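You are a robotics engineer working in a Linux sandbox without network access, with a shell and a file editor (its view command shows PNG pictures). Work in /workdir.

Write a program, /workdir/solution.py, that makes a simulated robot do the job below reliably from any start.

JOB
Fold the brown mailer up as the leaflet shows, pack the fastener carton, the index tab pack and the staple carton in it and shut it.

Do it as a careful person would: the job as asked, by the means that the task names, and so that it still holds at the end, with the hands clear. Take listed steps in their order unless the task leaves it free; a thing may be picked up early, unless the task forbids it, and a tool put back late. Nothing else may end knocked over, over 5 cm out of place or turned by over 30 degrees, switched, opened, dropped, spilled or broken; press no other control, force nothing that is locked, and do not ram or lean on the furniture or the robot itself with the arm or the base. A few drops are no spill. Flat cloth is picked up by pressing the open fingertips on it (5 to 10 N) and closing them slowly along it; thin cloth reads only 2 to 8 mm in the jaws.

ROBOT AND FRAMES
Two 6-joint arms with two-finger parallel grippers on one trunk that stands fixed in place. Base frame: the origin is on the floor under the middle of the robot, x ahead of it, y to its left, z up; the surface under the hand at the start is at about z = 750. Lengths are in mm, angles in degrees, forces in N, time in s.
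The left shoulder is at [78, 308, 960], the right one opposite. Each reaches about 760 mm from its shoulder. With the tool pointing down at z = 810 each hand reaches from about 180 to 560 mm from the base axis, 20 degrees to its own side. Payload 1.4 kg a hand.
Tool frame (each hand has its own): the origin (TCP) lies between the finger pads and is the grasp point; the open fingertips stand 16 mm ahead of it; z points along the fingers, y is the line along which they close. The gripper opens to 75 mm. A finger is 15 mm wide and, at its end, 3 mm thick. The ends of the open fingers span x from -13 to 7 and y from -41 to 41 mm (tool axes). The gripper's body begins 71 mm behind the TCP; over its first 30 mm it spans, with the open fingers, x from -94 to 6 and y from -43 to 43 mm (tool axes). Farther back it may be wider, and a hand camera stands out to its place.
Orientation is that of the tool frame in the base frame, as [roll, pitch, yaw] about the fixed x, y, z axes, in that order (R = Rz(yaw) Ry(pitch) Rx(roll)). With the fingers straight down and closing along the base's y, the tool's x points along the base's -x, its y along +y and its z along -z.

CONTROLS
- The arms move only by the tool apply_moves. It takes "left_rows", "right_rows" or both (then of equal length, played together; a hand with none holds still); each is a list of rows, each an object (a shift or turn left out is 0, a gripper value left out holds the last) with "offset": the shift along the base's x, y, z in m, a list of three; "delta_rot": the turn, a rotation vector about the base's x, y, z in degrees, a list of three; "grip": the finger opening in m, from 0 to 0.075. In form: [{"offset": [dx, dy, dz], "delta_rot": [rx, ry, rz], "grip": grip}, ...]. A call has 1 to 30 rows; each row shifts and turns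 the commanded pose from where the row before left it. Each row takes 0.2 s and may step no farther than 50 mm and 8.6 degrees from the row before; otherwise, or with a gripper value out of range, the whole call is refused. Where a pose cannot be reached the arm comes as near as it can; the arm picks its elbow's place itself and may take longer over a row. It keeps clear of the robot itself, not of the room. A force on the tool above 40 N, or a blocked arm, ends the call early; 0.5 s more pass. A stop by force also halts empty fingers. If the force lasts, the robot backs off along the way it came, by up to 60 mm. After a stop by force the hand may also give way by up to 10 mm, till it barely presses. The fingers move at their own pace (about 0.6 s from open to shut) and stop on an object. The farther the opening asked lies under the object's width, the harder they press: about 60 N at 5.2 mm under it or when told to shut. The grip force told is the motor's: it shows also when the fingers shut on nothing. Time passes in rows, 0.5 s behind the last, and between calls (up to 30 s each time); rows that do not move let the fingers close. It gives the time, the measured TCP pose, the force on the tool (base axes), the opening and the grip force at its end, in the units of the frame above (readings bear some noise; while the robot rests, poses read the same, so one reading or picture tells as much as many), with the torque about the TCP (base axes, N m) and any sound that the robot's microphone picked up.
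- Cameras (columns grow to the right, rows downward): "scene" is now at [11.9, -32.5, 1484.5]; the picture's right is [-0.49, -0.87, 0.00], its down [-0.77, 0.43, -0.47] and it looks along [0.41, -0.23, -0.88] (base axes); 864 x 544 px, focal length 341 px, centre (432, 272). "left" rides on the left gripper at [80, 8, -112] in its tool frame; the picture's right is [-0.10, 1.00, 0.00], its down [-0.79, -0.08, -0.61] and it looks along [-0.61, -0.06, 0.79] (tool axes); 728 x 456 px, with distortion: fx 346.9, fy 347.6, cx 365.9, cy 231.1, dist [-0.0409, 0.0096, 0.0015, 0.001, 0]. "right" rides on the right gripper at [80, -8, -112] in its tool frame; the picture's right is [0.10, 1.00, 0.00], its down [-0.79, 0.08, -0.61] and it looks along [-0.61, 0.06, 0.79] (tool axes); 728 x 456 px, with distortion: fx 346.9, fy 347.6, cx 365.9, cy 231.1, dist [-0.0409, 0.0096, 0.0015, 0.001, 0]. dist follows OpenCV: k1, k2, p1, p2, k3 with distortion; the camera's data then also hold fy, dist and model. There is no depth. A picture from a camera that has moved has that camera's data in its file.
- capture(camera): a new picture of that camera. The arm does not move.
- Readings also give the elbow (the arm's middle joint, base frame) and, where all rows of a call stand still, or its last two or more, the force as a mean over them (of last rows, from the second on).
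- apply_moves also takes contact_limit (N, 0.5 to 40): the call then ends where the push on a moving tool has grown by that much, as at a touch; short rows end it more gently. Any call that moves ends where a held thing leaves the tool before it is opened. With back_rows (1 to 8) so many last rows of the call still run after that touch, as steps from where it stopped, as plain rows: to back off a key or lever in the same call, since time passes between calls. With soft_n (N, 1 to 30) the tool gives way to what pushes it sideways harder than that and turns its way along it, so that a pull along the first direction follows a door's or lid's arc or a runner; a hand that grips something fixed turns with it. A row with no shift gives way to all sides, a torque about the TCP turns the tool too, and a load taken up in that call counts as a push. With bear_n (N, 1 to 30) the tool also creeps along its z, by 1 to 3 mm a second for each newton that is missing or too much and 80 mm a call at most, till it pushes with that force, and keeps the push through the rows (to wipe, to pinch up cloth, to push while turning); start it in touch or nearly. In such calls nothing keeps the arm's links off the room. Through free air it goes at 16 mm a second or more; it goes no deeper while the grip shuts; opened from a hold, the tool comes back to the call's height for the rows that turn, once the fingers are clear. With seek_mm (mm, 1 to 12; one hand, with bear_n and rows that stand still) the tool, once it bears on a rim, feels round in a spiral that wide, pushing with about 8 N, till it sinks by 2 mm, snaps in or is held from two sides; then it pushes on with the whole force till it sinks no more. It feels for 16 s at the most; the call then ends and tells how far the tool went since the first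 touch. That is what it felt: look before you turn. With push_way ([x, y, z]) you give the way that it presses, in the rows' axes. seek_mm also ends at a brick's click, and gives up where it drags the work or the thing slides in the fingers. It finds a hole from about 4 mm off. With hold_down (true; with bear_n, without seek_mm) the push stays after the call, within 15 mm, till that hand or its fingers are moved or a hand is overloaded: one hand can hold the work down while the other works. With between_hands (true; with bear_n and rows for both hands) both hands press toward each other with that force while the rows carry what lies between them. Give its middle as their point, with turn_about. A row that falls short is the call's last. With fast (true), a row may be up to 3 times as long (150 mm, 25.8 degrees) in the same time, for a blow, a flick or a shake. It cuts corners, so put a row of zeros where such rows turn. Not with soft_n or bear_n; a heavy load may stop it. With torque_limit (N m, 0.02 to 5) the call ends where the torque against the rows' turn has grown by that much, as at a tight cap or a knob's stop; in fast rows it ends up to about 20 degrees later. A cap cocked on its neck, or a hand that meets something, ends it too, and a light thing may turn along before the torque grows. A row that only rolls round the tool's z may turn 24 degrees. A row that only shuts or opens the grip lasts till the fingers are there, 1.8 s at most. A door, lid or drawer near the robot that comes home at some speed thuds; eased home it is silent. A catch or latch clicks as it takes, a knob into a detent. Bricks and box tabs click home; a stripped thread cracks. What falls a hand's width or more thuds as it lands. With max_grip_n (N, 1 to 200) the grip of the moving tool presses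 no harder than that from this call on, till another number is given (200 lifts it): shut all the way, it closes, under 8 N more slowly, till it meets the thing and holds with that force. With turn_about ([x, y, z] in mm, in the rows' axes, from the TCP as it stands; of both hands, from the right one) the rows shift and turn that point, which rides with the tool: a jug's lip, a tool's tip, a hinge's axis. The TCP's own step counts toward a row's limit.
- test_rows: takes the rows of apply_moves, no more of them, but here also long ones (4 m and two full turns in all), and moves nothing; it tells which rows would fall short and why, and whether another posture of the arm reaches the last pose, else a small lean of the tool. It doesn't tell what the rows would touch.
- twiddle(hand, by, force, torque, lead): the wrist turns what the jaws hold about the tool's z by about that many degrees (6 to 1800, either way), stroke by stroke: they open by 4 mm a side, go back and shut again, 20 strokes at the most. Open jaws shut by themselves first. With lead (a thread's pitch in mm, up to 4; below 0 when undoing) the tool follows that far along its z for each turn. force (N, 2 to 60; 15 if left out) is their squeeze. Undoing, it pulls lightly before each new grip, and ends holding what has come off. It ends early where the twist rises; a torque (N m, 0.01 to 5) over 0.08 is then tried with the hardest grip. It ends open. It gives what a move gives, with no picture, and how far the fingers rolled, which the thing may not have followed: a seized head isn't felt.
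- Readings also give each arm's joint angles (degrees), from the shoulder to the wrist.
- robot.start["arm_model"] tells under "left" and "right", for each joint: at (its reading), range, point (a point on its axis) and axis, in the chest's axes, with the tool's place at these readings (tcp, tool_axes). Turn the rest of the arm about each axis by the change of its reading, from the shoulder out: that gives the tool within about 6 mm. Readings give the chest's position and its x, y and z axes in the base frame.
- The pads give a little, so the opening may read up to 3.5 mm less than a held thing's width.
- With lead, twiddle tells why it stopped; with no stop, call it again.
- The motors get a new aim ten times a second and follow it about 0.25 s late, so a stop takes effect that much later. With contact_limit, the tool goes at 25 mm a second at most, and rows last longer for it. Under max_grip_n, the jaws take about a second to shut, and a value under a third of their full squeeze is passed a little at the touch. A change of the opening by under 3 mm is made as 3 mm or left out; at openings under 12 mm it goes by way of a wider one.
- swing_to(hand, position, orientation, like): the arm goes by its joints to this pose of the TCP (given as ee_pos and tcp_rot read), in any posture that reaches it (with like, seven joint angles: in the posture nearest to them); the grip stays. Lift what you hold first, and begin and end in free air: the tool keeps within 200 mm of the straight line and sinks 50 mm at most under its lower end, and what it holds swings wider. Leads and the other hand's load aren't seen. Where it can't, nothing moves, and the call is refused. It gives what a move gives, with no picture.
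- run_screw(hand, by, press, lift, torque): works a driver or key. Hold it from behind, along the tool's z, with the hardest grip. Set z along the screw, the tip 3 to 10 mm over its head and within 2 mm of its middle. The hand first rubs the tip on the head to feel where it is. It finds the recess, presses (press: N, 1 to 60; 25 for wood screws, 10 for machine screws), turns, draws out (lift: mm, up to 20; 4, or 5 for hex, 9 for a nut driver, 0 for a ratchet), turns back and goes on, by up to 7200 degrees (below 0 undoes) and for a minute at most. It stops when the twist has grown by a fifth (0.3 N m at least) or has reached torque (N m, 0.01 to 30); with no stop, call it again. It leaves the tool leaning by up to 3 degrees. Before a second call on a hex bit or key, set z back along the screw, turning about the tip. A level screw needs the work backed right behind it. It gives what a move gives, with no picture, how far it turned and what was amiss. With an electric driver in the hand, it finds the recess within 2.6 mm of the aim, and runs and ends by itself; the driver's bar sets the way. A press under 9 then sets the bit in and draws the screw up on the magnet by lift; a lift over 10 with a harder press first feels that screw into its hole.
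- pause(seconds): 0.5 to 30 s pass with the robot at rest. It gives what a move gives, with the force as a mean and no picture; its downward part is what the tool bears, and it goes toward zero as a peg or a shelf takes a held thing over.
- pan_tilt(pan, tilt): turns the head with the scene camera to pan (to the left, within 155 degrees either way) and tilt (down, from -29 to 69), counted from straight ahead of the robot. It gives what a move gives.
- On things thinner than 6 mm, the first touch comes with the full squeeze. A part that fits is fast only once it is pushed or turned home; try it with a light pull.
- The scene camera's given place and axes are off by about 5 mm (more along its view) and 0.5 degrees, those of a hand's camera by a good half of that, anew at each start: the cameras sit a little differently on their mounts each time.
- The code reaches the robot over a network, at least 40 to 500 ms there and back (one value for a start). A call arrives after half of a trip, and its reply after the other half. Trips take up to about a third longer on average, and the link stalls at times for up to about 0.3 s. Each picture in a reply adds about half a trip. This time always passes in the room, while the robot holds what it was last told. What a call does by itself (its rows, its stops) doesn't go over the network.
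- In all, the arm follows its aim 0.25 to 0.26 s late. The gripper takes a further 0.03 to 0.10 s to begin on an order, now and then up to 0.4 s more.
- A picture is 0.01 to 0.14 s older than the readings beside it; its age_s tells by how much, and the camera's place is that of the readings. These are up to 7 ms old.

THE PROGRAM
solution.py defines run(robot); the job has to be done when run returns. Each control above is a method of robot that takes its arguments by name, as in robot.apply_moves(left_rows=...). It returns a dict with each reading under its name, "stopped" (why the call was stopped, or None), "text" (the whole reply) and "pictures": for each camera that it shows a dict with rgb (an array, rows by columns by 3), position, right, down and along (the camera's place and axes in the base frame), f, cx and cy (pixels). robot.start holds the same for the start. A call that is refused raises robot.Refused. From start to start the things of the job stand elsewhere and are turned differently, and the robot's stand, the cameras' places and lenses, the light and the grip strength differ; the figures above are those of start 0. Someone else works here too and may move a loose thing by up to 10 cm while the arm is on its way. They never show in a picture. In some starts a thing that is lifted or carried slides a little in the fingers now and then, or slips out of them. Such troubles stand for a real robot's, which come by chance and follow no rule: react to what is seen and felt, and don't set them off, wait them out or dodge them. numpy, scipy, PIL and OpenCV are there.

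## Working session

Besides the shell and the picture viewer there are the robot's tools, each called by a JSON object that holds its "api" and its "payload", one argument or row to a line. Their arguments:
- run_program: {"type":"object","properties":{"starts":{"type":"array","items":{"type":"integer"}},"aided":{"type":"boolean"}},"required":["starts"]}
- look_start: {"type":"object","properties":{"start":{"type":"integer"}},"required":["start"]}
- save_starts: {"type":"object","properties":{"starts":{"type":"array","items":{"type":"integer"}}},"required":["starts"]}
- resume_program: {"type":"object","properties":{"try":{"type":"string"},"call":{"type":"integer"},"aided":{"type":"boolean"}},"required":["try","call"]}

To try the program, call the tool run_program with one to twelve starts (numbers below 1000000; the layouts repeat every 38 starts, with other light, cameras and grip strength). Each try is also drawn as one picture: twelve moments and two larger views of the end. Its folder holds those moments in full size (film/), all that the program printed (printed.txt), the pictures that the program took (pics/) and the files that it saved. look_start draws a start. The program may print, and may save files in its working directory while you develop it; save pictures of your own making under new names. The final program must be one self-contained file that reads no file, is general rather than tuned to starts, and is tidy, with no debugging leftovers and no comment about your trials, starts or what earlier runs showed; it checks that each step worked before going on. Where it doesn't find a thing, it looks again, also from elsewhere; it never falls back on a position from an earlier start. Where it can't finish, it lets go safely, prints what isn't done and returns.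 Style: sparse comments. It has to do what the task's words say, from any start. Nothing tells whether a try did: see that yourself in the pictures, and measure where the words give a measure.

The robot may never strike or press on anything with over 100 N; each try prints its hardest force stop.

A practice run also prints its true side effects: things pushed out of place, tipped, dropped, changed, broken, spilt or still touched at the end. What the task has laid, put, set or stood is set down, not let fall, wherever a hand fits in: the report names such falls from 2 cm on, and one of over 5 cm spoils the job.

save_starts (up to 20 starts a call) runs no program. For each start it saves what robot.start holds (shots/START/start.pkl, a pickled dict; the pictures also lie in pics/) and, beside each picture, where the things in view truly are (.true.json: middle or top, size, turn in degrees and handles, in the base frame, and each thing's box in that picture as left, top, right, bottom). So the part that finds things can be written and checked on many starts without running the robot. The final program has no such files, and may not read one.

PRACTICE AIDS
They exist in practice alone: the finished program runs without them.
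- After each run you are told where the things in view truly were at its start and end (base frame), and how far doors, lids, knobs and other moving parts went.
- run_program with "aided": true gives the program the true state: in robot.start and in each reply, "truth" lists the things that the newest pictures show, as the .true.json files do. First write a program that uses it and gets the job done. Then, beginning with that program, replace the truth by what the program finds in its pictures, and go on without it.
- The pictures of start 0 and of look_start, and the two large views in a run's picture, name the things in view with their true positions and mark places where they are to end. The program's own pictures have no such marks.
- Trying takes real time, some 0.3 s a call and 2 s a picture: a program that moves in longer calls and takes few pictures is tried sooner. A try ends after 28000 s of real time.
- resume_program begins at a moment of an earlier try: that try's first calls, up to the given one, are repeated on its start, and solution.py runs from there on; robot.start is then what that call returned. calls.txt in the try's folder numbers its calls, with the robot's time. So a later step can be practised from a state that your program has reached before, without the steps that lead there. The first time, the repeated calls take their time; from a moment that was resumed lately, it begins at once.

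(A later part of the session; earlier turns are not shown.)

```bash
cd /workdir; cat src/e_job.py | sed -n 1,520p
```

```text
from d_rig import *


# ---------------------------------------------------------------- the job

PARK = {'left': leaning('left', (250, 450, 960)), 'right': leaning('right', (250, -450, 960))}
OTHER = {'left': 'right', 'right': 'left'}
MIDDLE = vec(2, 0, 16)
PALM = vec(6, 0, -71)
CLEAR = 100
SET_TIME = 8
CARTON_LEAN = 32
HOLD_LEAN = 38

# Where the mailer is put for each stage, so that both arms reach what they need.
FLAT_YAW = -52
HELD_YAW = {'right': -85, 'left': -93}
WALL_PLACE = flat(392, -102, -93)
PACK_PLACE = flat(374, -130, -70)
WING_PLACE = {1: flat(395, -105, -108), -1: flat(412, -125, -83)}
LID_PLACE = flat(395, -105, -82)


def reach_of(hand, p):
    return np.hypot(p[0] - 60, p[1] - (300 if hand == 'left' else -300))


def at_ease(hand, T):
    q = inverse(hand, T)
    return slack(q) > 10 and q[2] > 54


def lean_for(hand, p, least=0, roll=0):
    """The least lean at which a hand's fingertips get to p with the joints well off their stops."""
    return next((a for a in range(least, 40, 2) if at_ease(hand, leaning(hand, p, a, roll, TIP))), 40)


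def near(A, B, far, turned):
    return (np.array(gap(A, B)) < (far, turned)).all()


class Job:
    """M is the mailer's frame as last measured, folds its creases' angles, held the panel that each hand holds."""

    def __init__(self, rig):
        self.rig = rig
        self.M = np.eye(4)
        self.folds = dict.fromkeys(PANELS, 0.)
        self.held = {}
        self.places = []
        self.card = None
        self.home = None
        self.level = CARD
        self.picked_at = None

    def to(self, hand, p, pose, grip=None, push=(0, 0, 0), speed=120):
        """A stop for the hand's working point, all in the mailer's frame."""
        R = stance(*pose) if np.ndim(pose) == 1 else pose
        T = self.M @ frame(vec(*p) - R @ self.rig.arms[hand].point, R)
        return To(T, grip, self.M[:3, :3] @ vec(*push), speed)

    def where(self, hand):
        arm = self.rig.arms[hand]
        return apply(inv(self.M) @ arm.pose, arm.point)

    def park(self, *hands):
        away = {h: (PARK[h], None) for h in hands if not near(self.rig.arms[h].goal, PARK[h], 3, 2)}
        if away:
            self.rig.swing(away)

    def turn_head(self, pan):
        self.rig.take(self.rig.call('pan_tilt', pan=pan, tilt=60))

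    # ------------------------------------------------------------ finding and placing the blank

    def find_blank(self):
        for pan in (-15, -35, 5):
            self.turn_head(pan)
            view = self.rig.look('scene')
            seen, agreed = fit_blank(view, spot_blank(view), (8, 5, 3, 2))
            if agreed > .7:
                X = view.T @ inv(seen)
                return flat(X[0, 3], X[1, 3], yaw_of(X)), view, seen
        raise Trouble('the flat mailer is nowhere to be seen')

    def sight(self, hand, M):
        """Looks at the blank from four poses of a hand and fits the arms to what it sees."""
        rig, count = self.rig, 0
        for back, up, lean, roll in ((40, 115, 10, 0), (10, 60, 24, 55), (10, 60, 10, -55), (30, 50, 34, 0)):
            def pose(p):
                return leaning(hand, p, lean_for(hand, p, lean, roll), roll, TIP)

            p = M[:3, 3] + rz(heading(hand, M[:3, 3])) @ vec(-back, 0, up)
            p[0] = max(p[0], 330)
            while not at_ease(hand, pose(p)) and reach_of(hand, p) > 400:
                p = p + rz(heading(hand, p)) @ vec(-8, 0, 2)
            rig.swing({hand: (pose(p), 75)})
            shot = rig.look(hand)
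            T, agreed = fit_blank(shot, M, (24, 20, 16, 12, 8, 5, 3, 3), rough=True)
            if agreed > .6:
                rig.sightings.append((hand, shot.q, T, len(self.places) - 1))
                rig.tips += [(shot, tip, uv) for tip, uv in find_fingertips(shot, rig.arms[hand].opening)]
                M = rig.calibrate(self.places)
                count += 1
        self.park(hand)
        return M, count

    def survey(self):
        """Finds the blank and uses it as a target to calibrate both arms."""
        rig = self.rig
        for _ in range(3):
            M, view, seen = self.find_blank()
            kept = len(rig.sightings), len(rig.tips), len(self.places)
            X = view.told @ inv(seen)
            self.places.append(flat(X[0, 3], X[1, 3], yaw_of(X)))
            M, left = self.sight('left', M)
            M, right = self.sight('right', M)
            _, again, still = self.find_blank()
            self.note(f'survey {left} {right} {rig.misfit:.2f} {M[:2, 3]} {yaw_of(M):.1f}')
            if min(left, right) >= 3 and gap(X, again.told @ inv(still))[0] < 8 and rig.misfit < 2:
                rig.scene_error = inv(again.told) @ M @ still
                self.M = M
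                self.card = again.colour_at(apply(again.T @ inv(still), BLANK_FACE))
                return
            del rig.sightings[kept[0]:], rig.tips[kept[1]:], self.places[kept[2]:]
        raise Trouble('the mailer could not be measured')

    def workplace(self):
        """Where the blank is folded: clear of the goods board and short of the leaflet."""
        xs, ys = np.arange(600, 900, 3.), np.arange(-380, -80, 3.)
        top = self.rig.look('scene').from_above(flat(0, 0, 0), xs, ys)
        white = ((top[..., 2] > 1.15 * self.card[2]) & (top[..., 2] > .78 * top[..., 0])).mean(0) > .08
        foot = xs[white.argmax()] if white.any() else xs[-1]
        self.note(f'leaflet {foot}')
        return flat(np.clip(foot - 312, 368, 388), -232, FLAT_YAW)

    def drag(self, goal):
        """Slides the flat blank with one fingertip of each hand."""
        rig = self.rig
        n = int(max(np.divide(gap(self.M, goal), (25, 6)).max(), 1)) + 1
        way = [blend(self.M, goal, t) for t in np.linspace(0, 1, n + 1)]
        spots = [(s * u, v, CARD) for s in (1, -1) for u, v in
                 ((70, -95), (70, -30), (70, 30), (70, 90), (60, 160), (50, 265), (115, -85), (115, 85), (110, 188),
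                  (130, -35), (130, 35), (205, -30), (205, 30))]
        tracks = np.array([apply(T, spots) for T in way])
        nearest = np.array([T[0, 3] - 60 for T in way])[:, None]
        ease = {h: np.minimum(np.minimum(620 - reach_of(h, tracks.T).T, reach_of(h, tracks.T).T - 230),
                              2 * (tracks[..., 0] - np.maximum(nearest, 250)) + 40).min(0) for h in HANDS}
        apart = tracks[:, :, None] - tracks[:, None]
        score = np.minimum(np.minimum(ease['left'][:, None], ease['right'][None]),
                           np.minimum(np.linalg.norm(apart[0], axis=-1) - 230, apart[..., 1].min(0) - 110))
        down, landing, pulling = vec(0, 0, -9), {}, {}
        for h, k in zip(HANDS, np.unravel_index(score.argmax(), score.shape)):
            track = tracks[:, k]
            rig.arms[h].point = TIP
            lean = max(lean_for(h, p, 8) for p in track)
            poses = [leaning(h, p, lean, 0, TIP) for p in track]
            pulls = [2.7 * unit(d + 1e-6) + down for d in np.diff(track, axis=0)]
            landing[h] = [To(shifted(poses[0], (0, 0, 12))), To(poses[0], speed=25), To(poses[0], push=down, speed=30)]
            pulling[h] = [To(blend(A, B, t, TIP), 0, pull) for A, B, pull in zip(poses[:1] + poses, poses, pulls[:1] + pulls)
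                          for t in (.34, .67, 1)]
        rig.swing({h: (shifted(stops[0].T, (0, 0, 50)), 0) for h, stops in landing.items()})
        rig.both(landing)
        rig.play(pulling)
        for _ in range(8):
            short = {h: a.short * (1, 1, 0) for h, a in rig.arms.items()}
            if max(map(np.linalg.norm, short.values())) < 4:
                break
            rig.play({h: [To(a.goal, 0, a.push + .1 * np.clip(short[h], -7, 7))] * 2 for h, a in rig.arms.items()})
        rig.both({h: [To(a.pose, push=down, speed=30)] for h, a in rig.arms.items()})
        self.rise(*HANDS)
        self.park(*HANDS)

    def place_blank(self):
        self.park(*HANDS)
        self.survey()
        self.home = self.workplace()
        for k in range(7):
            if near(self.M, self.home, 9 + k / 2, 3 + k / 4):
                return self.survey()
            far, turned = gap(self.M, self.home)
            self.drag(blend(self.M, self.home, 1 + 5 / (far + 3 * turned)))
            self.M = self.find_blank()[0]
            self.note(f'dragged {self.M[:2, 3]} {yaw_of(self.M):.1f}')
        raise Trouble('the blank does not follow the fingers')

    # ------------------------------------------------------------ measuring the mailer

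    def picture(self):
        view = self.rig.look('scene')
        view.learn_card(self.card)
        return view

    def locate(self, *loose, unsure=()):
        """Measures the mailer's place and some folds; those in unsure may lie anywhere."""
        view = self.picture()
        M, folds, share = fit = fit_mailer(view, self.M, self.folds, loose)
        if share < .5 and not self.held:
            moved = fit_mailer(view, seek_mailer(view, self.M, self.folds), self.folds, loose)
            M, folds, share = moved if moved[2] > 1.3 * share else fit
        for name in unsure:
            ways = guesses(name)
            part = family(next(iter(ways[0])))
            scores = np.array([Edges(view, M, {**folds, **way}, part).score() for way in ways])
            unexpected = np.array([abs(way[name] - self.folds[name]) > 22 for way in ways])
            folds = {**folds, **ways[np.argmax(scores - .32 * np.abs(scores) * unexpected)]}
            loose = tuple({**dict.fromkeys(loose), **ways[0]})
        if unsure:
            M, folds, share = fit_mailer(view, M, folds, loose, (3, 2, 2))
        self.note(f'located {M[:2, 3]} {yaw_of(M):.1f} ' + ' '.join(f'{k}={folds[k]:.1f}' for k in loose) + f' {share:.2f}', view=view)
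        if share < .25:
            raise Trouble('the mailer does not look as it should')
        self.M, self.folds = M, folds
        return view

    def check(self, name, least, *loose):
        self.locate(*loose, unsure=(name,))
        if self.folds[name] < least:
            raise Trouble(f'the {name} is not folded far enough')

    def spot(self, name, u, v, angle=None, z=0):
        """A point of a panel that is folded by an angle, and the way that its inner face looks."""
        T = placed(self.folds if angle is None else {**self.folds, name: angle}, name)
        return apply(T, (u, v, z)), T[:3, 2]

    # ------------------------------------------------------------ hands on the card

    def aloft(self, hand, T, height):
        """A pose raised till the fingertips are that high, and leant as far as the arm needs."""
        T = shifted(T, (0, 0, max(TABLE + height - apply(T, TIP)[2], 0)))
        tip = apply(T, TIP)
        axis = rz(heading(hand, tip)) @ vec(0, -1, 0)
        poses = [frame(tip - R @ TIP, R) for R in (from_rotvec(a * axis) @ T[:3, :3] for a in range(0, 30, 3))]
        return next((P for P in poses if at_ease(hand, P)), poses[-1])

    def rise(self, *hands, height=CLEAR):
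        arms = self.rig.arms
        for h in hands:
            self.held.pop(h, None)
        self.rig.both({h: [To(arms[h].goal, speed=40), To(self.aloft(h, arms[h].goal, height))] for h in hands})

    def over(self, hand, stop):
        """Brings a hand through the air to above a stop."""
        if apply(self.rig.arms[hand].goal, TIP)[2] < TABLE + CLEAR - 3:
            self.rise(hand)
        self.rig.swing({hand: (self.aloft(hand, stop.T, CLEAR), stop.grip)})

    def pin(self, hand, u, v, pose, force):
        """Holds the card down on the table with a shut hand."""
        self.rig.arms[hand].point = TIP
        self.over(hand, self.to(hand, (u, v, 0), pose, 0))
        self.rig.move(hand, self.to(hand, (u, v, 22), pose), self.to(hand, (u, v, CARD), pose, speed=25),
                      self.to(hand, (u, v, CARD), pose, push=(0, 0, -force), speed=25))
        self.folds['base'], self.held[hand] = 0, 'base'
        self.note(f'pinned {hand}')

    def pinch(self, hand, name, u, v, R, opening=36, onto=None):
        """Takes a panel by its faces, the fingertips at (u, v) of it; they come along their own axis or along onto."""
        rig = self.rig
        rig.arms[hand].point = MIDDLE
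        T = placed(self.folds, name)
        p, R = apply(T, (u, v, CARD / 2)), T[:3, :3] @ R
        before = self.to(hand, p - 37 * (R[:, 2] if onto is None else vec(*onto)), R, opening)
        self.over(hand, before)
        rig.move(hand, before, self.to(hand, p, R, speed=60))
        rig.settle(hand)
        rig.move(hand, *[self.to(hand, p, R, g, speed=40) for g in (14, 8, 0, 0, 0, 0)])
        self.note(f'pinched {name}')
        if not .5 < rig.arms[hand].opening < 5:
            raise Trouble(f'the {name} is not between the fingers')
        self.held[hand] = name

    def carry(self, hand, M, press=3, **folds):
        """Slides the mailer, and changes folds, by the panel that a hand holds."""
        arm, name = self.rig.arms[hand], self.held[hand]
        grasp = inv(self.M @ placed(self.folds, name)) @ arm.goal
        stops = []
        for t in np.linspace(0, 1, 7)[1:]:
            now = {**self.folds, **{k: self.folds[k] * (1 - t) + a * t for k, a in folds.items()}}
            stops.append(To(blend(self.M, M, t) @ placed(now, name) @ grasp, push=(0, 0, -press * (not now['base'])), speed=60))
        self.rig.move(hand, *stops)
        self.M, self.folds = M, now
        if arm.opening < .5:
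            raise Trouble(f'the {name} has slipped from the fingers')

    def press(self, hand, force):
        self.rig.move(hand, To(self.rig.arms[hand].goal, push=(0, 0, -force), speed=25))

    def let_go(self, hand, opening=24):
        T = self.rig.arms[hand].goal
        self.rig.move(hand, To(T, speed=30), *[To(T, opening)] * 3, To(shifted(T, -35 * T[:3, 2]), speed=70))
        self.rise(hand)

    def gate(self, s):
        """A pose beside the box's front corner, from which a hand gets to the front wall clear of the lid."""
        R = rx(-90) @ astride(90 + s * HOLD_LEAN, -s)
        return self.M @ frame(vec(s * 150, -80, 105) - R @ MIDDLE, R)

    def free(self, *hands):
        """Lets go of the mailer and parks these hands."""
        for s, hand in SIDE.items():
            name = self.held.get(hand) if hand in hands else None
            if name == 'base':
                self.rise(hand)
            elif name:
                self.let_go(hand)
            if name == 'front' and self.folds['right outer']:
                self.rig.move(hand, To(self.gate(s)))
        self.park(*hands)
        # Left alone, the blank tips up rather than lift its lid off the table.
        if not self.held and self.folds['back'] < 20:
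            self.folds['base'] = self.folds['back']

    def hold_blank(self, hand):
        """Holds the blank flat by its front wall and turns it for the other hand."""
        if self.held.get(hand) != 'front':
            self.free(*HANDS)
            self.locate('base', 'back', 'front')
            self.pinch(hand, 'front', *((32, -102, astride(100)) if hand == 'right' else (-50, -102, astride(60))))
            self.carry(hand, self.M, base=0)
            self.carry(hand, flat(*self.home[:2, 3], HELD_YAW[hand]))
            self.press(hand, 10)
        self.locate('back', 'front')

    def hold_box(self, s, place):
        """Holds the box by its front wall and sets it at a place."""
        hand = SIDE[s]
        if self.held.get(hand) != 'front':
            self.free(*HANDS)
            self.locate('lid')
            self.rig.swing({hand: (self.gate(s), 30)})
            self.pinch(hand, 'front', s * 52, -102, astride(90 + s * HOLD_LEAN, -s), 30, onto=(0, 0, -1))
        if not near(self.M, place, 8, 3):
            self.carry(hand, place, press=2)
        self.press(hand, 10)
        self.locate('lid')

    def hold_wall(self, s):
        """Grips a double wall, from above unless the fingers already straddle it."""
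        rig, hand = self.rig, SIDE[s]
        rig.arms[hand].point = TIP
        stop = self.to(hand, (s * 89, 4, 24), (0, 37, 90), 18, speed=30)
        if not near(rig.arms[hand].goal, stop.T, 40, 20):
            self.over(hand, To(stop.T, 30))
            rig.move(hand, To(shifted(stop.T, (0, 0, 55)), speed=60))
            rig.settle(hand)
        elif hand in self.held:
            rig.move(hand, To(rig.arms[hand].goal, speed=30), *[To(rig.arms[hand].goal, 18)] * 3)
        rig.move(hand, stop)
        self.grip_wall(hand)

    def grip_wall(self, hand):
        rig = self.rig
        rig.move(hand, *[To(rig.arms[hand].goal, 0)] * 5)
        self.note('wall', 'scene')
        if not 6 < rig.arms[hand].opening < 13:
            raise Trouble(f'the {hand} wall is not between the fingers')
        self.held[hand] = hand + ' outer'

    def crease(self, hand, name, spot, pose, moment, start, most, last=1, z=0, watched=False):
        """Folds a panel nearly flat and holds it there, so that it springs back to about a right angle.

        A fingertip pushes on its outer face; its spot and pose depend on the angle. A watched fold adapts the push
        step by step and follows the mailer where the holding hand gives way."""
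        rig, holder = self.rig, self.rig.arms[OTHER[hand]]
        grasp = inv(holder.pose) @ self.M

        def stop(a, share=1):
            p, inward = self.spot(name, *spot(a), a, z)
            lever = (vec(*spot(a), 0) - PANELS[name].pivot) @ PANELS[name].out
            return self.to(hand, p, pose(a), push=share * moment / lever * inward, speed=50)

        def track():
            if watched:
                X = holder.pose @ grasp
                self.M = flat(X[0, 3], X[1, 3], yaw_of(X))

        angles, added = np.linspace(start, most, 12), 0
        stepwise = watched & (angles < 125)
        for a in angles[stepwise]:
            added = rig.follow(hand, stop(a), unit(stop(a).push), np.clip(added, -.8, 1.2), within=7)
            track()
            self.note(f'ear {a:.0f} {added:.1f} {rig.arms[hand].short @ unit(stop(a).push):.1f}')
        rig.move(hand, *[stop(a, np.interp(a, (most - 30, most), (1, last))) for a in angles[~stepwise]])
        rig.wait(SET_TIME)
        self.note(f'flat {name}')
        rig.move(hand, *[stop(a, share) for a, share in ((most - 15, .8), (130, .5), (110, .2), (90, 0), (78, 0))])
        track()
        self.folds[name] = 93
        self.rise(hand)
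        self.park(hand)

    # ------------------------------------------------------------ front wall and ears

    def peel(self, u, force=10, angle=40):
        """Tips the front half up by the friction of a fingertip on its cut edge; it stays a little off the table."""
        rig, edge, R = self.rig, vec(u, -126.2, 0), stance(6, 6, -6)
        base, pin = PANELS['base'], rig.here('left')
        out, lever = base.out, (edge - base.pivot) @ base.out
        rig.arms['right'].point = vec(6, 20 * np.sign(R[:, 1] @ out), 16)

        def braced(share):
            return To(pin.T, push=pin.push + self.M[:3, :3] @ (share * force * out), speed=10)

        def pressing(a, speed):
            T = base.fold(a)
            push = T[:3, :3] @ (-force * np.interp(a, (0, 9), (.7, 1)) * out + (0, 0, min(a / 7, 1.4)))
            return self.to('right', apply(T, edge), rx(a / 2) @ R, push=push, speed=speed)

        def support(view, a):
            M, folds, _ = fit_mailer(view, self.M, {**self.folds, 'base': a, 'back': a, 'front': a / 4}, ('base', 'back', 'front'))
            return Edges(view, M, folds).score()

        self.over('right', self.to('right', edge + 8 * out, R, 40))
        for _ in range(4):
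            if self.folds['back'] > 3.5:
                return
            rig.move('right', self.to('right', edge + 7 * out + (0, 0, 8), R, speed=90))
            rig.settle('right')
            rig.move('right', self.to('right', edge + 5 * out, R, push=(0, 0, -5), speed=18))
            rig.both({'right': [self.to('right', edge, R, push=-.7 * force * out + (0, 0, -5), speed=5)], 'left': [braced(.6)]})
            self.note(f'loaded {(edge - self.where("right")) @ out:.1f}')
            view = None
            if (edge - self.where('right')) @ out < 9:
                rig.move('right', pressing(0, 5), pressing(250 / lever, 6), pressing(600 / lever, 12),
                         *[pressing(a, lever / 4.5) for a in np.linspace(600 / lever, angle, 7)[1:]])
                view = self.picture()
                self.note(f'peeled {support(view, angle - 3):.0f} {support(view, 0):.0f}', view=view)
            rig.both({'right': [To(rig.arms['right'].goal, speed=12)], 'left': [braced(0)]})
            rig.move('right', self.to('right', edge + 9 * out + (0, 0, 10), rx(17) @ R, speed=50))
            if view and support(view, angle - 3) > support(view, 0):
                self.folds['back'] = 8
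                return
            self.locate(unsure=('back',))
            self.folds['base'], force = 0, 1.06 * force
        raise Trouble('the card does not come off the table')

    def crease_front_wall(self):
        rig, u, spot, stand = self.rig, 52, (-35, 35), (26, 7, 80)

        def pose(a):
            return stance(-14, np.interp(a, (20, 150), (35, 20)), 0)

        if self.folds['front'] > 75:
            return
        if self.folds['back'] < 3.5 and not near(self.M, self.home, 15, 5):
            self.place_blank()
        self.pin('left', -20, 85, (34, 10, 70), 19)
        self.peel(u)
        rig.move('right', self.to('right', (u, -140, 10), pose(20), speed=60), self.to('right', (u, -131, 4), pose(20), speed=30),
                 self.to('right', (u, -116, 4), pose(20), speed=20))
        self.rise('left', height=40)
        rig.move('left', *[self.to('left', (*spot, z), stand, push=(0, 0, -force), speed=speed)
                           for z, force, speed in ((40, 0, 120), (15, 0, 40), (CARD, 0, 15), (CARD, 22, 25))])
        self.note('pinned')
        self.crease('right', 'front', lambda a: (u, -114), pose, 150, 10, 156, last=5)
        self.rise('left')
        self.folds.update({'left front ear': -27, 'right front ear': -27})
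        self.free(*HANDS)
        self.check('front', 75, 'base', 'back', 'left front ear', 'right front ear')

    def crease_front_ear(self, s):
        hand, name = SIDE[s], SIDE[s] + ' front ear'

        def pose(a):
            return stance(-20, 8, np.interp(a, (-50, 165), (0, 55))) if s > 0 else stance(30, 0, 108)

        self.hold_blank(SIDE[-s])
        self.rig.arms[hand].point = MIDDLE
        first = self.to(hand, self.spot(name, s * 130, -95, -62, -4)[0], pose(-62), 0)
        self.over(hand, first)
        self.rig.move(hand, first)
        self.crease(hand, name, lambda a: (s * 130, -95), pose, 60, -45, 155, z=-4, watched=True)
        self.check(name, 68, 'back', 'front')

    def lift_back_ear(self, s, pose):
        """The back wall's crease has kept a slight bend, so a fingertip fits under the ear's far corner."""
        rig, hand, name, v = self.rig, SIDE[s], SIDE[s] + ' back ear', 102

        def on_edge(a):
            p, inward = self.spot(name, s * 138, v, a, -3)
            return self.to(hand, p, pose, push=1.6 * inward + 1.5 * vec(-s * cosd(a), 0, -sind(a)), speed=35)

        self.over(hand, self.to(hand, (s * 156, v, 0), pose, 0))
        rig.move(hand, self.to(hand, (s * 156, v, 12), pose, speed=90))
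        rig.settle(hand)
        rig.move(hand, self.to(hand, (s * 154, v, 1), pose, push=(0, 0, -2), speed=18))
        for force in (2.5, 4, 5.5):
            rig.move(hand, self.to(hand, (s * 137, v, 1), pose, push=(-s * force, 0, -1.5), speed=18))
            self.note(f'wedged {force}')
            if s * self.where(hand)[0] < 148:
                break
        rig.move(hand, *map(on_edge, (6, 18, 30, 42, 54, 62)))
        rig.wait(SET_TIME / 2)
        self.note('lifted')
        rig.move(hand, self.to(hand, (s * 135, v, 70), pose, speed=50))

    def crease_back_ear(self, s):
        rig, hand, name, v = self.rig, SIDE[s], SIDE[s] + ' back ear', 92

        def pose(a):
            return stance(-s * np.interp(a, (20, 160), (33, 25)), 13 if s > 0 else 8, 90 if s > 0 else 80)

        if s > 0:
            self.hold_blank('left')
        else:
            self.pin('right', 45, 25, (0, 6, 0), 16)
            self.locate('back', 'front')
        rig.arms[hand].point = TIP
        if self.folds[name] < 20:
            self.lift_back_ear(s, pose(0))
            rig.move(hand, self.to(hand, (s * 160, v, 60), pose(0)))
        else:
            self.over(hand, self.to(hand, (s * 160, v, 0), pose(0), 0))
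        rig.move(hand, self.to(hand, (s * 160, v, 25), pose(0), speed=90), self.to(hand, (s * 150, v, 7), pose(0), speed=50))
        self.note('beside')
        self.crease(hand, name, lambda a: (s * np.interp(a, (110, 160), (122, 130)), v), pose, 48, 10, 163, last=1.25, z=-3,
                    watched=True)
        self.check(name, 68, 'back', 'front')
```

```bash
cd /workdir; cat src/e_job.py | sed -n 520,1003p
```

```text
    # ------------------------------------------------------------ back wall and sides

    def stand_front_wall(self):
        """Sets the held front wall to lean out a little, so that the inner walls get past it."""
        for _ in range(4):
            normal = self.M[:3, :3].T @ self.rig.arms['left'].pose[:3, 1]
            self.folds['front'] = 90 - np.degrees(np.arctan(normal[2] / normal[1]))
            self.note(f'front {self.folds["front"]:.1f}')
            if abs(self.folds['front'] - 88.7) < .8:
                return
            self.carry('left', self.M, press=8, front=88.7)

    def raise_back_wall(self):
        """Turns the back wall up by its right ear, grasp after grasp, and keeps hold of it."""
        name = 'right back ear'
        for _ in range(5):
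            self.locate('back', name)
            start = self.folds['back']
            spot = np.interp(start, (10, 35), (110, 117)), np.interp(start, (10, 35), (85, 95))
            p = self.spot(name, *spot)[0] + (0, 0, 25)
            lean = next((a for a in range(-14, 10, 2) if at_ease('right', self.to('right', p, (0, a, 90)).T)), 10)
            lean = max(lean, start - 52)
            self.pinch('right', name, *spot, astride(180 - lean + start), opening=30)
            goal = start + 46 - lean
            if goal > 88:
                break
            self.carry('right', self.M, press=2, back=min(goal, 80))
            self.rig.wait(SET_TIME)
            self.carry('right', self.M, press=0, back=.63 * self.folds['back'] - 5)
            self.free('right')
        else:
            raise Trouble('the back wall does not come up')
        self.carry('right', self.M, press=2, back=60, **{name: 88})
        self.stand_front_wall()
        self.free('left')
        self.carry('right', shifted(self.M, (20, 0, 0)), press=5, back=95)
        self.press('right', 12)
        self.folds.update(back=92, lid=-1.2)

    def ease_back_wall(self):
        """Lets the back wall lean out a little, so that the side wall gets past the lid's wing."""
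        arm = self.rig.arms['right']
        self.press('right', 6)
        for _ in range(6):
            view = self.locate('back', 'front', 'left outer')
            self.folds['back'] = max(np.arange(60, 97, .5), key=lambda a: Edges(
                view, self.M, {**self.folds, 'back': a}, ('lid', 'flap', 'left wing')).score())
            self.note(f'back {self.folds["back"]}')
            off = 87.7 - self.folds['back']
            if abs(off) < 1.3 or off > 10:
                break
            turn = self.M @ PANELS['back'].fold(np.clip(off, -4, 4)) @ inv(self.M)
            self.rig.move('right', To(turn @ arm.goal, push=arm.push, speed=20))
        if abs(off) > 3.5:
            raise Trouble('the back wall does not stand upright')

    def side_stop(self, s, u, z, tu, tv, opening=0, push=(0, 0, 0), speed=50):
        """A stop at a side wall, for the tip of the finger that is nearer to the box's middle."""
        R = stance(-s * tu, tv, 90)
        return self.to(SIDE[s], (s * u, -2, z) + (opening / 2 + 1.5) * R[:, 1] * np.sign(s * R[0, 1]), R, opening, push, speed)

    def wedge_side(self, s):
        """One hand tilts the box, which lifts a side's far edge off the table; the other puts its fingertips under it."""
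        rig, hand, holder, finger = self.rig, SIDE[s], SIDE[-s], partial(self.side_stop, s)
        rig.arms[hand].point = TIP
        held, before = rig.here(holder), self.where(holder)
        edge = self.M @ frame((-s * 93, 0, 0))
        tilted = edge @ frame(R=ry(-s * 4.5)) @ inv(edge) @ held.T
        self.over(hand, finger(254, 0, 33, 10))
        rig.both({hand: [finger(254, 14, 33, 10, speed=90)], holder: [To(tilted, push=held.push / 2, speed=15)]})
        rig.settle(hand)
        self.note('tilted')
        rig.move(hand, finger(250, 4, 33, 10, speed=25), finger(222, 4, 33, 10, speed=25))
        rig.move(holder, To(held.T, push=held.push, speed=15))
        self.M = self.M @ frame((self.where(holder) - before) * (1, 1, 0))
        self.folds[hand + ' outer'] = 5
        self.note('wedged')

    def roll_side(self, s):
        """Stands an outer wall up, rolls the inner wall over the ears and presses its tabs into their slots."""
        rig, hand, finger = self.rig, SIDE[s], partial(self.side_stop, s)
        arm, clicks = rig.arms[hand], rig.clicks
        outer, top, inner = family(hand + ' outer')

        def on_wall(a, rolled, tu, tv, opening, force):
            T = placed({outer: a, top: rolled / 2, inner: rolled / 2}, inner)
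            p = apply(T, (s * (np.interp(a, (10, 70), (222, 205)) + np.interp(rolled, (90, 170), (0, 14))), 0, -1.5))
            return finger(s * p[0], p[2], tu, tv, opening, force * T[:3, 2], 35)

        rig.move(hand, *[on_wall(a, min(a, 12), np.interp(a, (0, 90), (33, 24)), np.interp(a, (0, 70), (10, 32)), 0, 1.2)
                         for a in np.linspace(8, 90, 8)])
        self.note('upright', 'scene')
        stops = [on_wall(90, rolled, tu, 34, opening, np.interp(rolled, (30, 50, 130), (4, 3.3, 3)))
                 for rolled, tu, opening in ((30, 24, 0), (45, 24, 20), (60, 23, 55), (75, 22, 62), (90, 20, 62),
                                             (110, 16, 56), (130, 8, 46))]
        rig.move(hand, *stops[:4])
        added = 0
        for stop in stops[4:]:
            added = rig.follow(hand, stop, unit(stop.push), max(added, 0), within=12)
            self.note(f'rolling {added:.1f} {arm.short @ unit(stop.push):.1f}', 'scene')
        # The wall may stop the hand here; the squeeze then shows whether it is in place.
        with suppress(Trouble):
            rig.move(hand, finger(56, 30, 3, 34, 40, (0, 0, -3), 30), finger(57, 12, 0, 34, 38, (0, 0, -2), 30))
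            self.note('deep')
            rig.move(hand, *[finger(93.5 - opening, 12, 0, 34, opening) for opening in range(34, 9, -4)])
        squeezing = arm.goal
        for v in (16, 28, 22, 16):
            with suppress(Trouble):
                self.seat_wall(hand, squeezing, v, clicks + 2)
            if rig.clicks >= clicks + 2:
                self.folds.update({outer: 90, top: 90, inner: 90, hand + ' front ear': 90, hand + ' back ear': 90})
                return
        raise Trouble(f'the tabs of the {hand} wall do not click home')

    def seat_wall(self, hand, squeezing, v, clicks):
        """Squeezes a double wall, then presses on its top with the palm while the fingers keep the tabs over the slots."""
        rig, arm = self.rig, self.rig.arms[hand]
        rig.move(hand, To(squeezing, speed=30), *[To(squeezing, 0)] * 6)
        self.note('squeezed', 'scene')
        seated = 6 < arm.opening < 13
        rig.move(hand, *[To(squeezing, 17 if seated else 40)] * 3)
        if not seated:
            return
        u = self.where(hand)[0]
        rig.move(hand, self.to(hand, (u, v, 20), (0, 42, 90), speed=30), self.to(hand, (u, v, 8), (0, 42, 90), push=(0, 0, -3), speed=20))
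        arm.point, rig.squeeze = PALM, 6
        try:
            for opening, force in ((0, 3), (0, 14), (17, 14), (0, 19)):
                if rig.clicks < clicks:
                    rig.move(hand, *[To(arm.goal, opening, arm.push, 300)] * 6, To(arm.goal, push=(0, 0, -force), speed=25))
                    self.note(f'pressed {force} {rig.clicks - clicks + 2}')
            rig.move(hand, To(arm.goal, 17, speed=25))
        finally:
            arm.point, rig.squeeze = TIP, 200

    def fold_left_side(self):
        self.free('right')
        self.hold_blank('left')
        self.raise_back_wall()
        self.ease_back_wall()
        self.wedge_side(-1)
        self.ease_back_wall()
        self.roll_side(-1)
        self.grip_wall('left')

    def fold_right_side(self):
        walls = ('back', 'front', 'right back ear', 'right front ear')
        self.free('right')
        self.locate(*walls)
        self.hold_wall(-1)
        self.carry('left', WALL_PLACE)
        self.locate(*walls)
        self.hold_wall(-1)
        self.press('left', 8)
        self.locate(*walls)
        self.wedge_side(1)
        self.roll_side(1)

    # ------------------------------------------------------------ the goods

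    def find_goods(self, name):
        for pan in (-15, 15, 40, -45):
            self.turn_head(pan)
            C = find_carton(self.rig.look('scene'), name, TABLE + BOARD, (430, 50), 450)
            if C is not None:
                break
        if pan != -15:
            self.turn_head(-15)
        if C is None:
            raise Trouble(f'the {name} is nowhere to be seen')
        return C

    def in_box(self, C):
        return (np.abs(apply(inv(self.M), C[:3, 3])[:2]) < (95, 65)).all()

    def grasp(self, name, C):
        """The left hand's pose across a carton's width."""
        C = C if -112 < yaw_of(C) <= 68 else C @ frame(R=rz(180))
        for side in range(0, 17, 2):
            for turn in (0, 8, -8, 16, -16):
                G = C @ frame(R=rz(turn))
                R = stance(CARTON_LEAN, side * np.sign(G[0, 1]), 0)
                T = G @ frame(vec(-4, 0, 2.5 + sind(side) * (GOODS[name][0][1] / 2 + 9)) - R @ TIP, R)
                q = inverse('left', shifted(T, (0, 0, 20)))
                if slack(q) > 8 and q[2] > 40:
                    return T
        raise Trouble(f'the {name} is out of reach')

    def pick(self, name, C):
        rig, arm, width = self.rig, self.rig.arms['left'], GOODS[name][0][1]
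        arm.point = TIP

        def look():
            return find_carton(rig.look('left'), name, TABLE + BOARD, C[:2, 3], 150)

        for turn in range(7):
            T = self.grasp(name, C)
            roll = inverse('left', T)[5]
            T = frame(T[:3, 3], rz(np.clip(roll, -85, 85) - roll) @ T[:3, :3])
            rig.swing({'left': (self.aloft('left', T @ frame((18, 0, -100)), 90), 75)})
            before, C = C, look()
            self.note(f'carton {before[:3, 3]} {yaw_of(before):.1f}' + ('' if C is None else f' {C[:3, 3]} {yaw_of(C):.1f}'), 'left')
            if C is None:
                self.park('left')
                C = self.find_goods(name)
                continue
            if gap(before, C)[0] > 25:
                continue
            T = self.grasp(name, C)
            above = To(shifted(T, (0, 0, 26)), width + 18)
            rig.move('left', above)
            rig.settle('left')
            seen = look()
            self.note('hover ' + ('' if seen is None else f' {seen[:3, 3]} {yaw_of(seen):.1f}'), 'left')
            if turn > 2 if seen is None else (np.abs(apply(inv(C), seen[:3, 3])[:2]) < (12, 7)).all():
                rig.move('left', To(T, speed=40), To(shifted(T, (0, 0, -BOARD - 2)), speed=18))
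                sunk = apply(T, TIP)[2] - apply(arm.pose, TIP)[2]
                self.note(f'sunk {sunk:.1f}')
                if sunk > -5:
                    T = shifted(T, (0, 0, 2.5 - sunk))
                    rig.move('left', To(T, speed=20))
                    rig.settle('left', within=3.5, tries=2)
                    rig.squeeze = 12
                    rig.move('left', *[To(T, 0, speed=300)] * 7)
                    self.note(f'gripped {arm.opening:.1f}')
                    if abs(arm.opening - width) < 5:
                        self.picked_at = T
                        rig.move('left', To(shifted(T, (0, 0, 15)), speed=40),
                                 To(self.aloft('left', shifted(T, (-15, max(150 - T[1, 3], 0), 0)), 45)))
                        return
                    self.release(width + 18)
            rig.move('left', above)
            self.rise('left')
        raise Trouble(f'the {name} does not get into the hand')

    def release(self, opening):
        T = self.rig.arms['left'].goal
        self.rig.move('left', To(T, speed=20), *[To(T, opening, speed=300)] * 4, To(shifted(T, (0, 0, 25)), speed=50))
        self.rig.squeeze, self.picked_at = 200, None

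    def set_box(self):
        """Sets the box where the left hand can reach into it."""
        if not self.held:
            self.locate('lid')
        if not near(self.M, PACK_PLACE, 20, 7):
            self.hold_wall(1)
            self.free('left')
            self.carry('right', PACK_PLACE)
            self.free('right')
            self.locate('lid')

    def deliver(self, name):
        """Sets the held carton down on the stack in the box; False if it has slipped out on the way."""
        rig, arm, width = self.rig, self.rig.arms['left'], GOODS[name][0][1]

        def at(u, v, z, **how):
            return self.to('left', (u - 4, v + 2, z), (CARTON_LEAN, 3, 0), **how)

        self.locate()
        way = [at(-290, -10, 78), at(-190, -25, 108), at(-90, -20, 108), at(0, 0, 108)]
        rig.move('left', *way)
        self.locate()
        rig.move('left', at(0, 0, 108, speed=60))
        rig.settle('left')
        self.note(f'over {arm.opening:.1f}', 'left')
        holding = arm.opening > width - 5
        if holding:
            rig.move('left', at(0, 0, self.level + 15, speed=70))
            rig.settle('left')
            rig.move('left', at(0, 0, self.level + 3, speed=20), at(0, 0, self.level + 3, push=(0, 0, -3), speed=20))
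            self.note('down')
        self.release(width + 8)
        rig.move('left', at(0, 0, 108), *way[::-1])
        self.park('left')
        return holding

    def pack(self, name):
        self.set_box()
        for _ in range(4):
            C = self.find_goods(name)
            if not self.in_box(C):
                self.pick(name, C)
            if self.in_box(C) or self.deliver(name):
                self.level += GOODS[name][0][2]
                return
        raise Trouble(f'the {name} keeps slipping from the fingers')

    # ------------------------------------------------------------ the lid

    def crease_wing(self, s):
        """Takes one finger round the wing's hinge and squeezes the wing against the lid."""
        rig, hand, name = self.rig, SIDE[s], SIDE[s] + ' wing'
        lean, v, span, depth = (60, 186.6, 52, 36) if s > 0 else (76, 173.6, 49, 33)
        self.hold_box(-s, WING_PLACE[s])
        rig.arms[hand].point = MIDDLE

        def normal(a):
            return placed({**self.folds, name: a}, name)[:3, 2]

        def at(a, radius, opening, pushing=False, speed=45):
            L = placed({**self.folds, 'lid': self.folds['lid'] + pushing * np.interp(a, (0, 14, 36, 90), (0, 9, 9, 0))}, 'lid')
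            p = apply(L, (s * (82 + radius * cosd(a)), v, CARD / 2 + radius * sind(a) - opening / 2))
            force = pushing * np.interp(a, (0, 14, 30, 45, 100, 125), (0, 2.5, 2.5, 2, 1.9, 0))
            return self.to(hand, p, L[:3, :3] @ astride(-90 - s * lean, s), opening, force * normal(a), speed)

        def squeezing(a, pushing=False):
            radius = np.interp(a, (40, 65, 110, 163), (span, 46, 41, depth / cosd(17)))
            return at(a, radius, radius * sind(a) + np.interp(a, (100, 163), (7, 2.7)) if a > 90 else 50, pushing)

        behind = at(-22, span - 2, 50, speed=70)
        rig.swing({hand: (shifted(behind.T, self.M[:3, :3] @ vec(s * 45, 0, 15)), 50)})
        rig.move(hand, behind)
        rig.settle(hand)
        self.note('behind')
        rig.move(hand, squeezing(0))
        added = 0
        for a in (14, 25, 36, 48, 60, 75, 90):
            added = rig.follow(hand, squeezing(a, True), self.M[:3, :3] @ normal(a), added, within=4)
            self.note(f'wing {a} {added:.1f} {rig.arms[hand].short @ self.M[:3, :3] @ normal(a):.1f}')
        rig.move(hand, *[squeezing(a, True) for a in np.linspace(100, 163, 7)])
        rig.wait(SET_TIME)
        self.note('squeezed', 'scene')
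        rig.move(hand, *[squeezing(a) for a in np.linspace(155, 75, 7)], at(40, 100, 50, speed=90))
        self.folds[name] = 95
        self.park(hand)
        self.check(name, 70, 'lid')

    def crease_flap(self):
        rig = self.rig
        self.hold_box(1, WING_PLACE[-1])
        rig.arms['left'].point = MIDDLE
        start = self.folds['flap']

        def at(a, u, opening, speed=40):
            T = placed({**self.folds, 'flap': a, 'lid': np.interp(a, (80, 116), (self.folds['lid'], -12))}, 'flap')
            return self.to('left', apply(T, (u, 268, CARD / 2)), T[:3, :3] @ astride(0, -1), opening, speed=speed)

        rig.swing({'left': (at(start, -135, 44).T, 44)})
        rig.move('left', at(start, -56, 44, 70))
        rig.settle('left')
        rig.move('left', *[at(start, -56, g, 50) for g in (20, 10, 0, 0, 0, 0)])
        self.note('pinched')
        if not .5 < rig.arms['left'].opening < 5:
            raise Trouble('the flap is not between the fingers')
        rig.move('left', *[at(a, -56, 0) for a in np.linspace(start, 116, 13)[1:]])
        rig.wait(SET_TIME)
        self.note('bent')
        rig.move('left', *[at(a, -56, 0) for a in np.linspace(116, 68, 6)[1:]], *[at(68, -56, 24)] * 3, at(68, -150, 24, 80))
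        self.folds['flap'] = 63
        self.check('flap', 52, 'lid')

    def shut_lid(self):
        """Squeezes the corner of lid and tuck flap, brings the flap in behind the front wall and presses the lid down."""
        if self.folds['lid'] > 84:
            return
        if self.held or not near(self.M, LID_PLACE, 15, 5):
            self.hold_box(1, LID_PLACE)
            self.free('right')
        self.locate('lid', 'flap')
        rig, turn, first, rest = self.rig, self.M[:3, :3], self.folds['lid'], self.folds['flap']
        rig.arms['left'].point, rig.arms['right'].point = vec(5, 0, 16), TIP
        backstop = [self.to('right', p, (-36, lean, 90), 0, speed=speed) for p, lean, speed in
                    (((120, 72, 105), 12, 90), ((55, 74, 60), 6, 90), ((30, 70, 28), 2, 60), ((30, 61, 28), 2, 20))]

        def on(name, lid, flap, along):
            return apply(placed({**self.folds, 'lid': lid, 'flap': flap}, name), (0, 237.8 + along, 0))

        def onward(a):
            return vec(0, -cosd(a), -sind(a))

        def between(rear, front, push):
            span = rear - front
            R = rx(np.degrees(np.arctan2(span[2], span[1]))) @ stance(54, 0, 0)
            return self.to('left', (rear + front) / 2, R, np.linalg.norm(span), push, 35)

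        def folding(flap, force):
            front = on('flap', first, flap, np.interp(flap, (60, 100), (53, 46)))
            return between(front - 70 * onward(first - 15), front, force * onward(first + flap + 15))

        def corner(lid):
            push = np.interp(lid, (25, 50), (4.5, 3)) * onward(lid + 104) + np.interp(lid, (10, 25), (2.2, 1.6)) * onward(lid + 14)
            return between(on('lid', lid, 114, -30), on('flap', lid, 114, 45), push)

        def closing(lid, span, slope):
            rear = on('lid', lid, 0, -30)
            return between(rear, rear + span * onward(slope), 3.8 * onward(lid))

        above = folding(rest - 20, 0)
        rig.swing({'left': (shifted(above.T, turn @ vec(-100, 0, 10)), 70)})
        rig.move('left', above)
        rig.settle('left')
        self.note('above')
        rig.move('left', folding(rest, 0), *[folding(a, 2.8) for a in np.linspace(rest + 10, 110, 5)])
        self.note('pushed', 'scene')
        added, backed = 0, False
        for lid in np.arange(65, min(first + 2, 60), -6)[::-1]:
            # From here on the push would slide the box, so the right hand's shut fingers back it up.
            if lid > 30 and not backed:
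                rig.swing({'right': (backstop[0].T, 0)})
                rig.move('right', *backstop[1:3])
                rig.settle('right')
                rig.move('right', backstop[3])
                backed = True
            added = rig.follow('left', corner(lid), turn @ onward(lid + 14), added)
            self.note(f'lid {lid} {added:.1f} {rig.arms["left"].short @ turn @ onward(lid + 14):.1f}')
        self.note('entered', 'scene')
        rig.move('left', closing(68, 45, 36), closing(72, 45, 22), closing(77, 60, 20))
        self.note('tucked', 'scene')
        rig.move('left', closing(82, 60, 20), closing(90, 60, 20))
        self.note('down')
        self.press('left', 5)
        self.note('pressed', 'scene')
        self.press('left', 0)
        self.rise('left', height=130)
        rig.move('right', *backstop[2::-1])
        self.park(*HANDS)
        self.folds.update(lid=90, flap=90)
        self.check('lid', 84)

    # ------------------------------------------------------------ the whole

    def back_off(self):
        """Sets down what is carried, lets go of the mailer and takes both hands away, each to its own side."""
        rig = self.rig
        with suppress(Trouble):
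            if self.picked_at is not None:
                self.rise('left', height=110)
                rig.move('left', To(self.aloft('left', self.picked_at, 110)), To(shifted(self.picked_at, (0, 0, 15))),
                         To(self.picked_at, speed=25))
                self.release(min(rig.arms['left'].opening + 18, 75))
        rig.squeeze = 200
        for s, hand in sorted(SIDE.items(), key=lambda item: item[1] in self.held):
            arm = rig.arms[hand]
            with suppress(Trouble):
                if not near(arm.goal, PARK[hand], 3, 2):
                    self.let_go(hand, np.clip(arm.opening + 16, 24, 75))
                    aside = s * max(170 - s * self.where(hand)[0], 0) * self.M[:3, 0]
                    rig.move(hand, To(self.aloft(hand, shifted(arm.goal, aside), CLEAR)))
            with suppress(Trouble):
                self.park(hand)
        self.held.clear()
        self.free()

    def steps(self):
        """What is to be done, how, and the folds that a failed try leaves in doubt."""
        return [('laying the blank out', self.place_blank, None),
                ('the front wall', self.crease_front_wall, ('back', 'front')),
                ('the left back ear', lambda: self.crease_back_ear(-1), ('left back ear',)),
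                ('the left front ear', lambda: self.crease_front_ear(-1), ('left front ear',)),
                ('the right front ear', lambda: self.crease_front_ear(1), ('right front ear',)),
                ('the right back ear', lambda: self.crease_back_ear(1), ('right back ear',)),
                ('the back wall and the left side', self.fold_left_side, ('back',)),
                ('the right side', self.fold_right_side, ()),
                *[(f'packing the {name}', lambda name=name: self.pack(name), ()) for name in GOODS],
                ('the right wing', lambda: self.crease_wing(1), ('right wing',)),
                ('the tuck flap', self.crease_flap, ('flap',)),
                ('the left wing', lambda: self.crease_wing(-1), ('left wing',)),
                ('shutting the lid', self.shut_lid, ('lid',))]

    def attempt(self, what, step, doubts):
        for again in range(4):
            try:
                if again and doubts is not None:
                    self.locate(unsure=doubts)
                step()
                return True
            except Trouble as trouble:
                print(f'Trouble with {what}: {trouble}.')
                self.note('trouble', 'scene')
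                self.back_off()
        return False

    def work(self):
        steps = self.steps()
        for k, step in enumerate(steps):
            if not self.attempt(*step):
                print('Not done: ' + ', '.join(what for what, *_ in steps[k:]) + '.')
                return
        print('The mailer is folded, packed and shut.')


def run(robot):
    Job(Rig(robot)).work()
```

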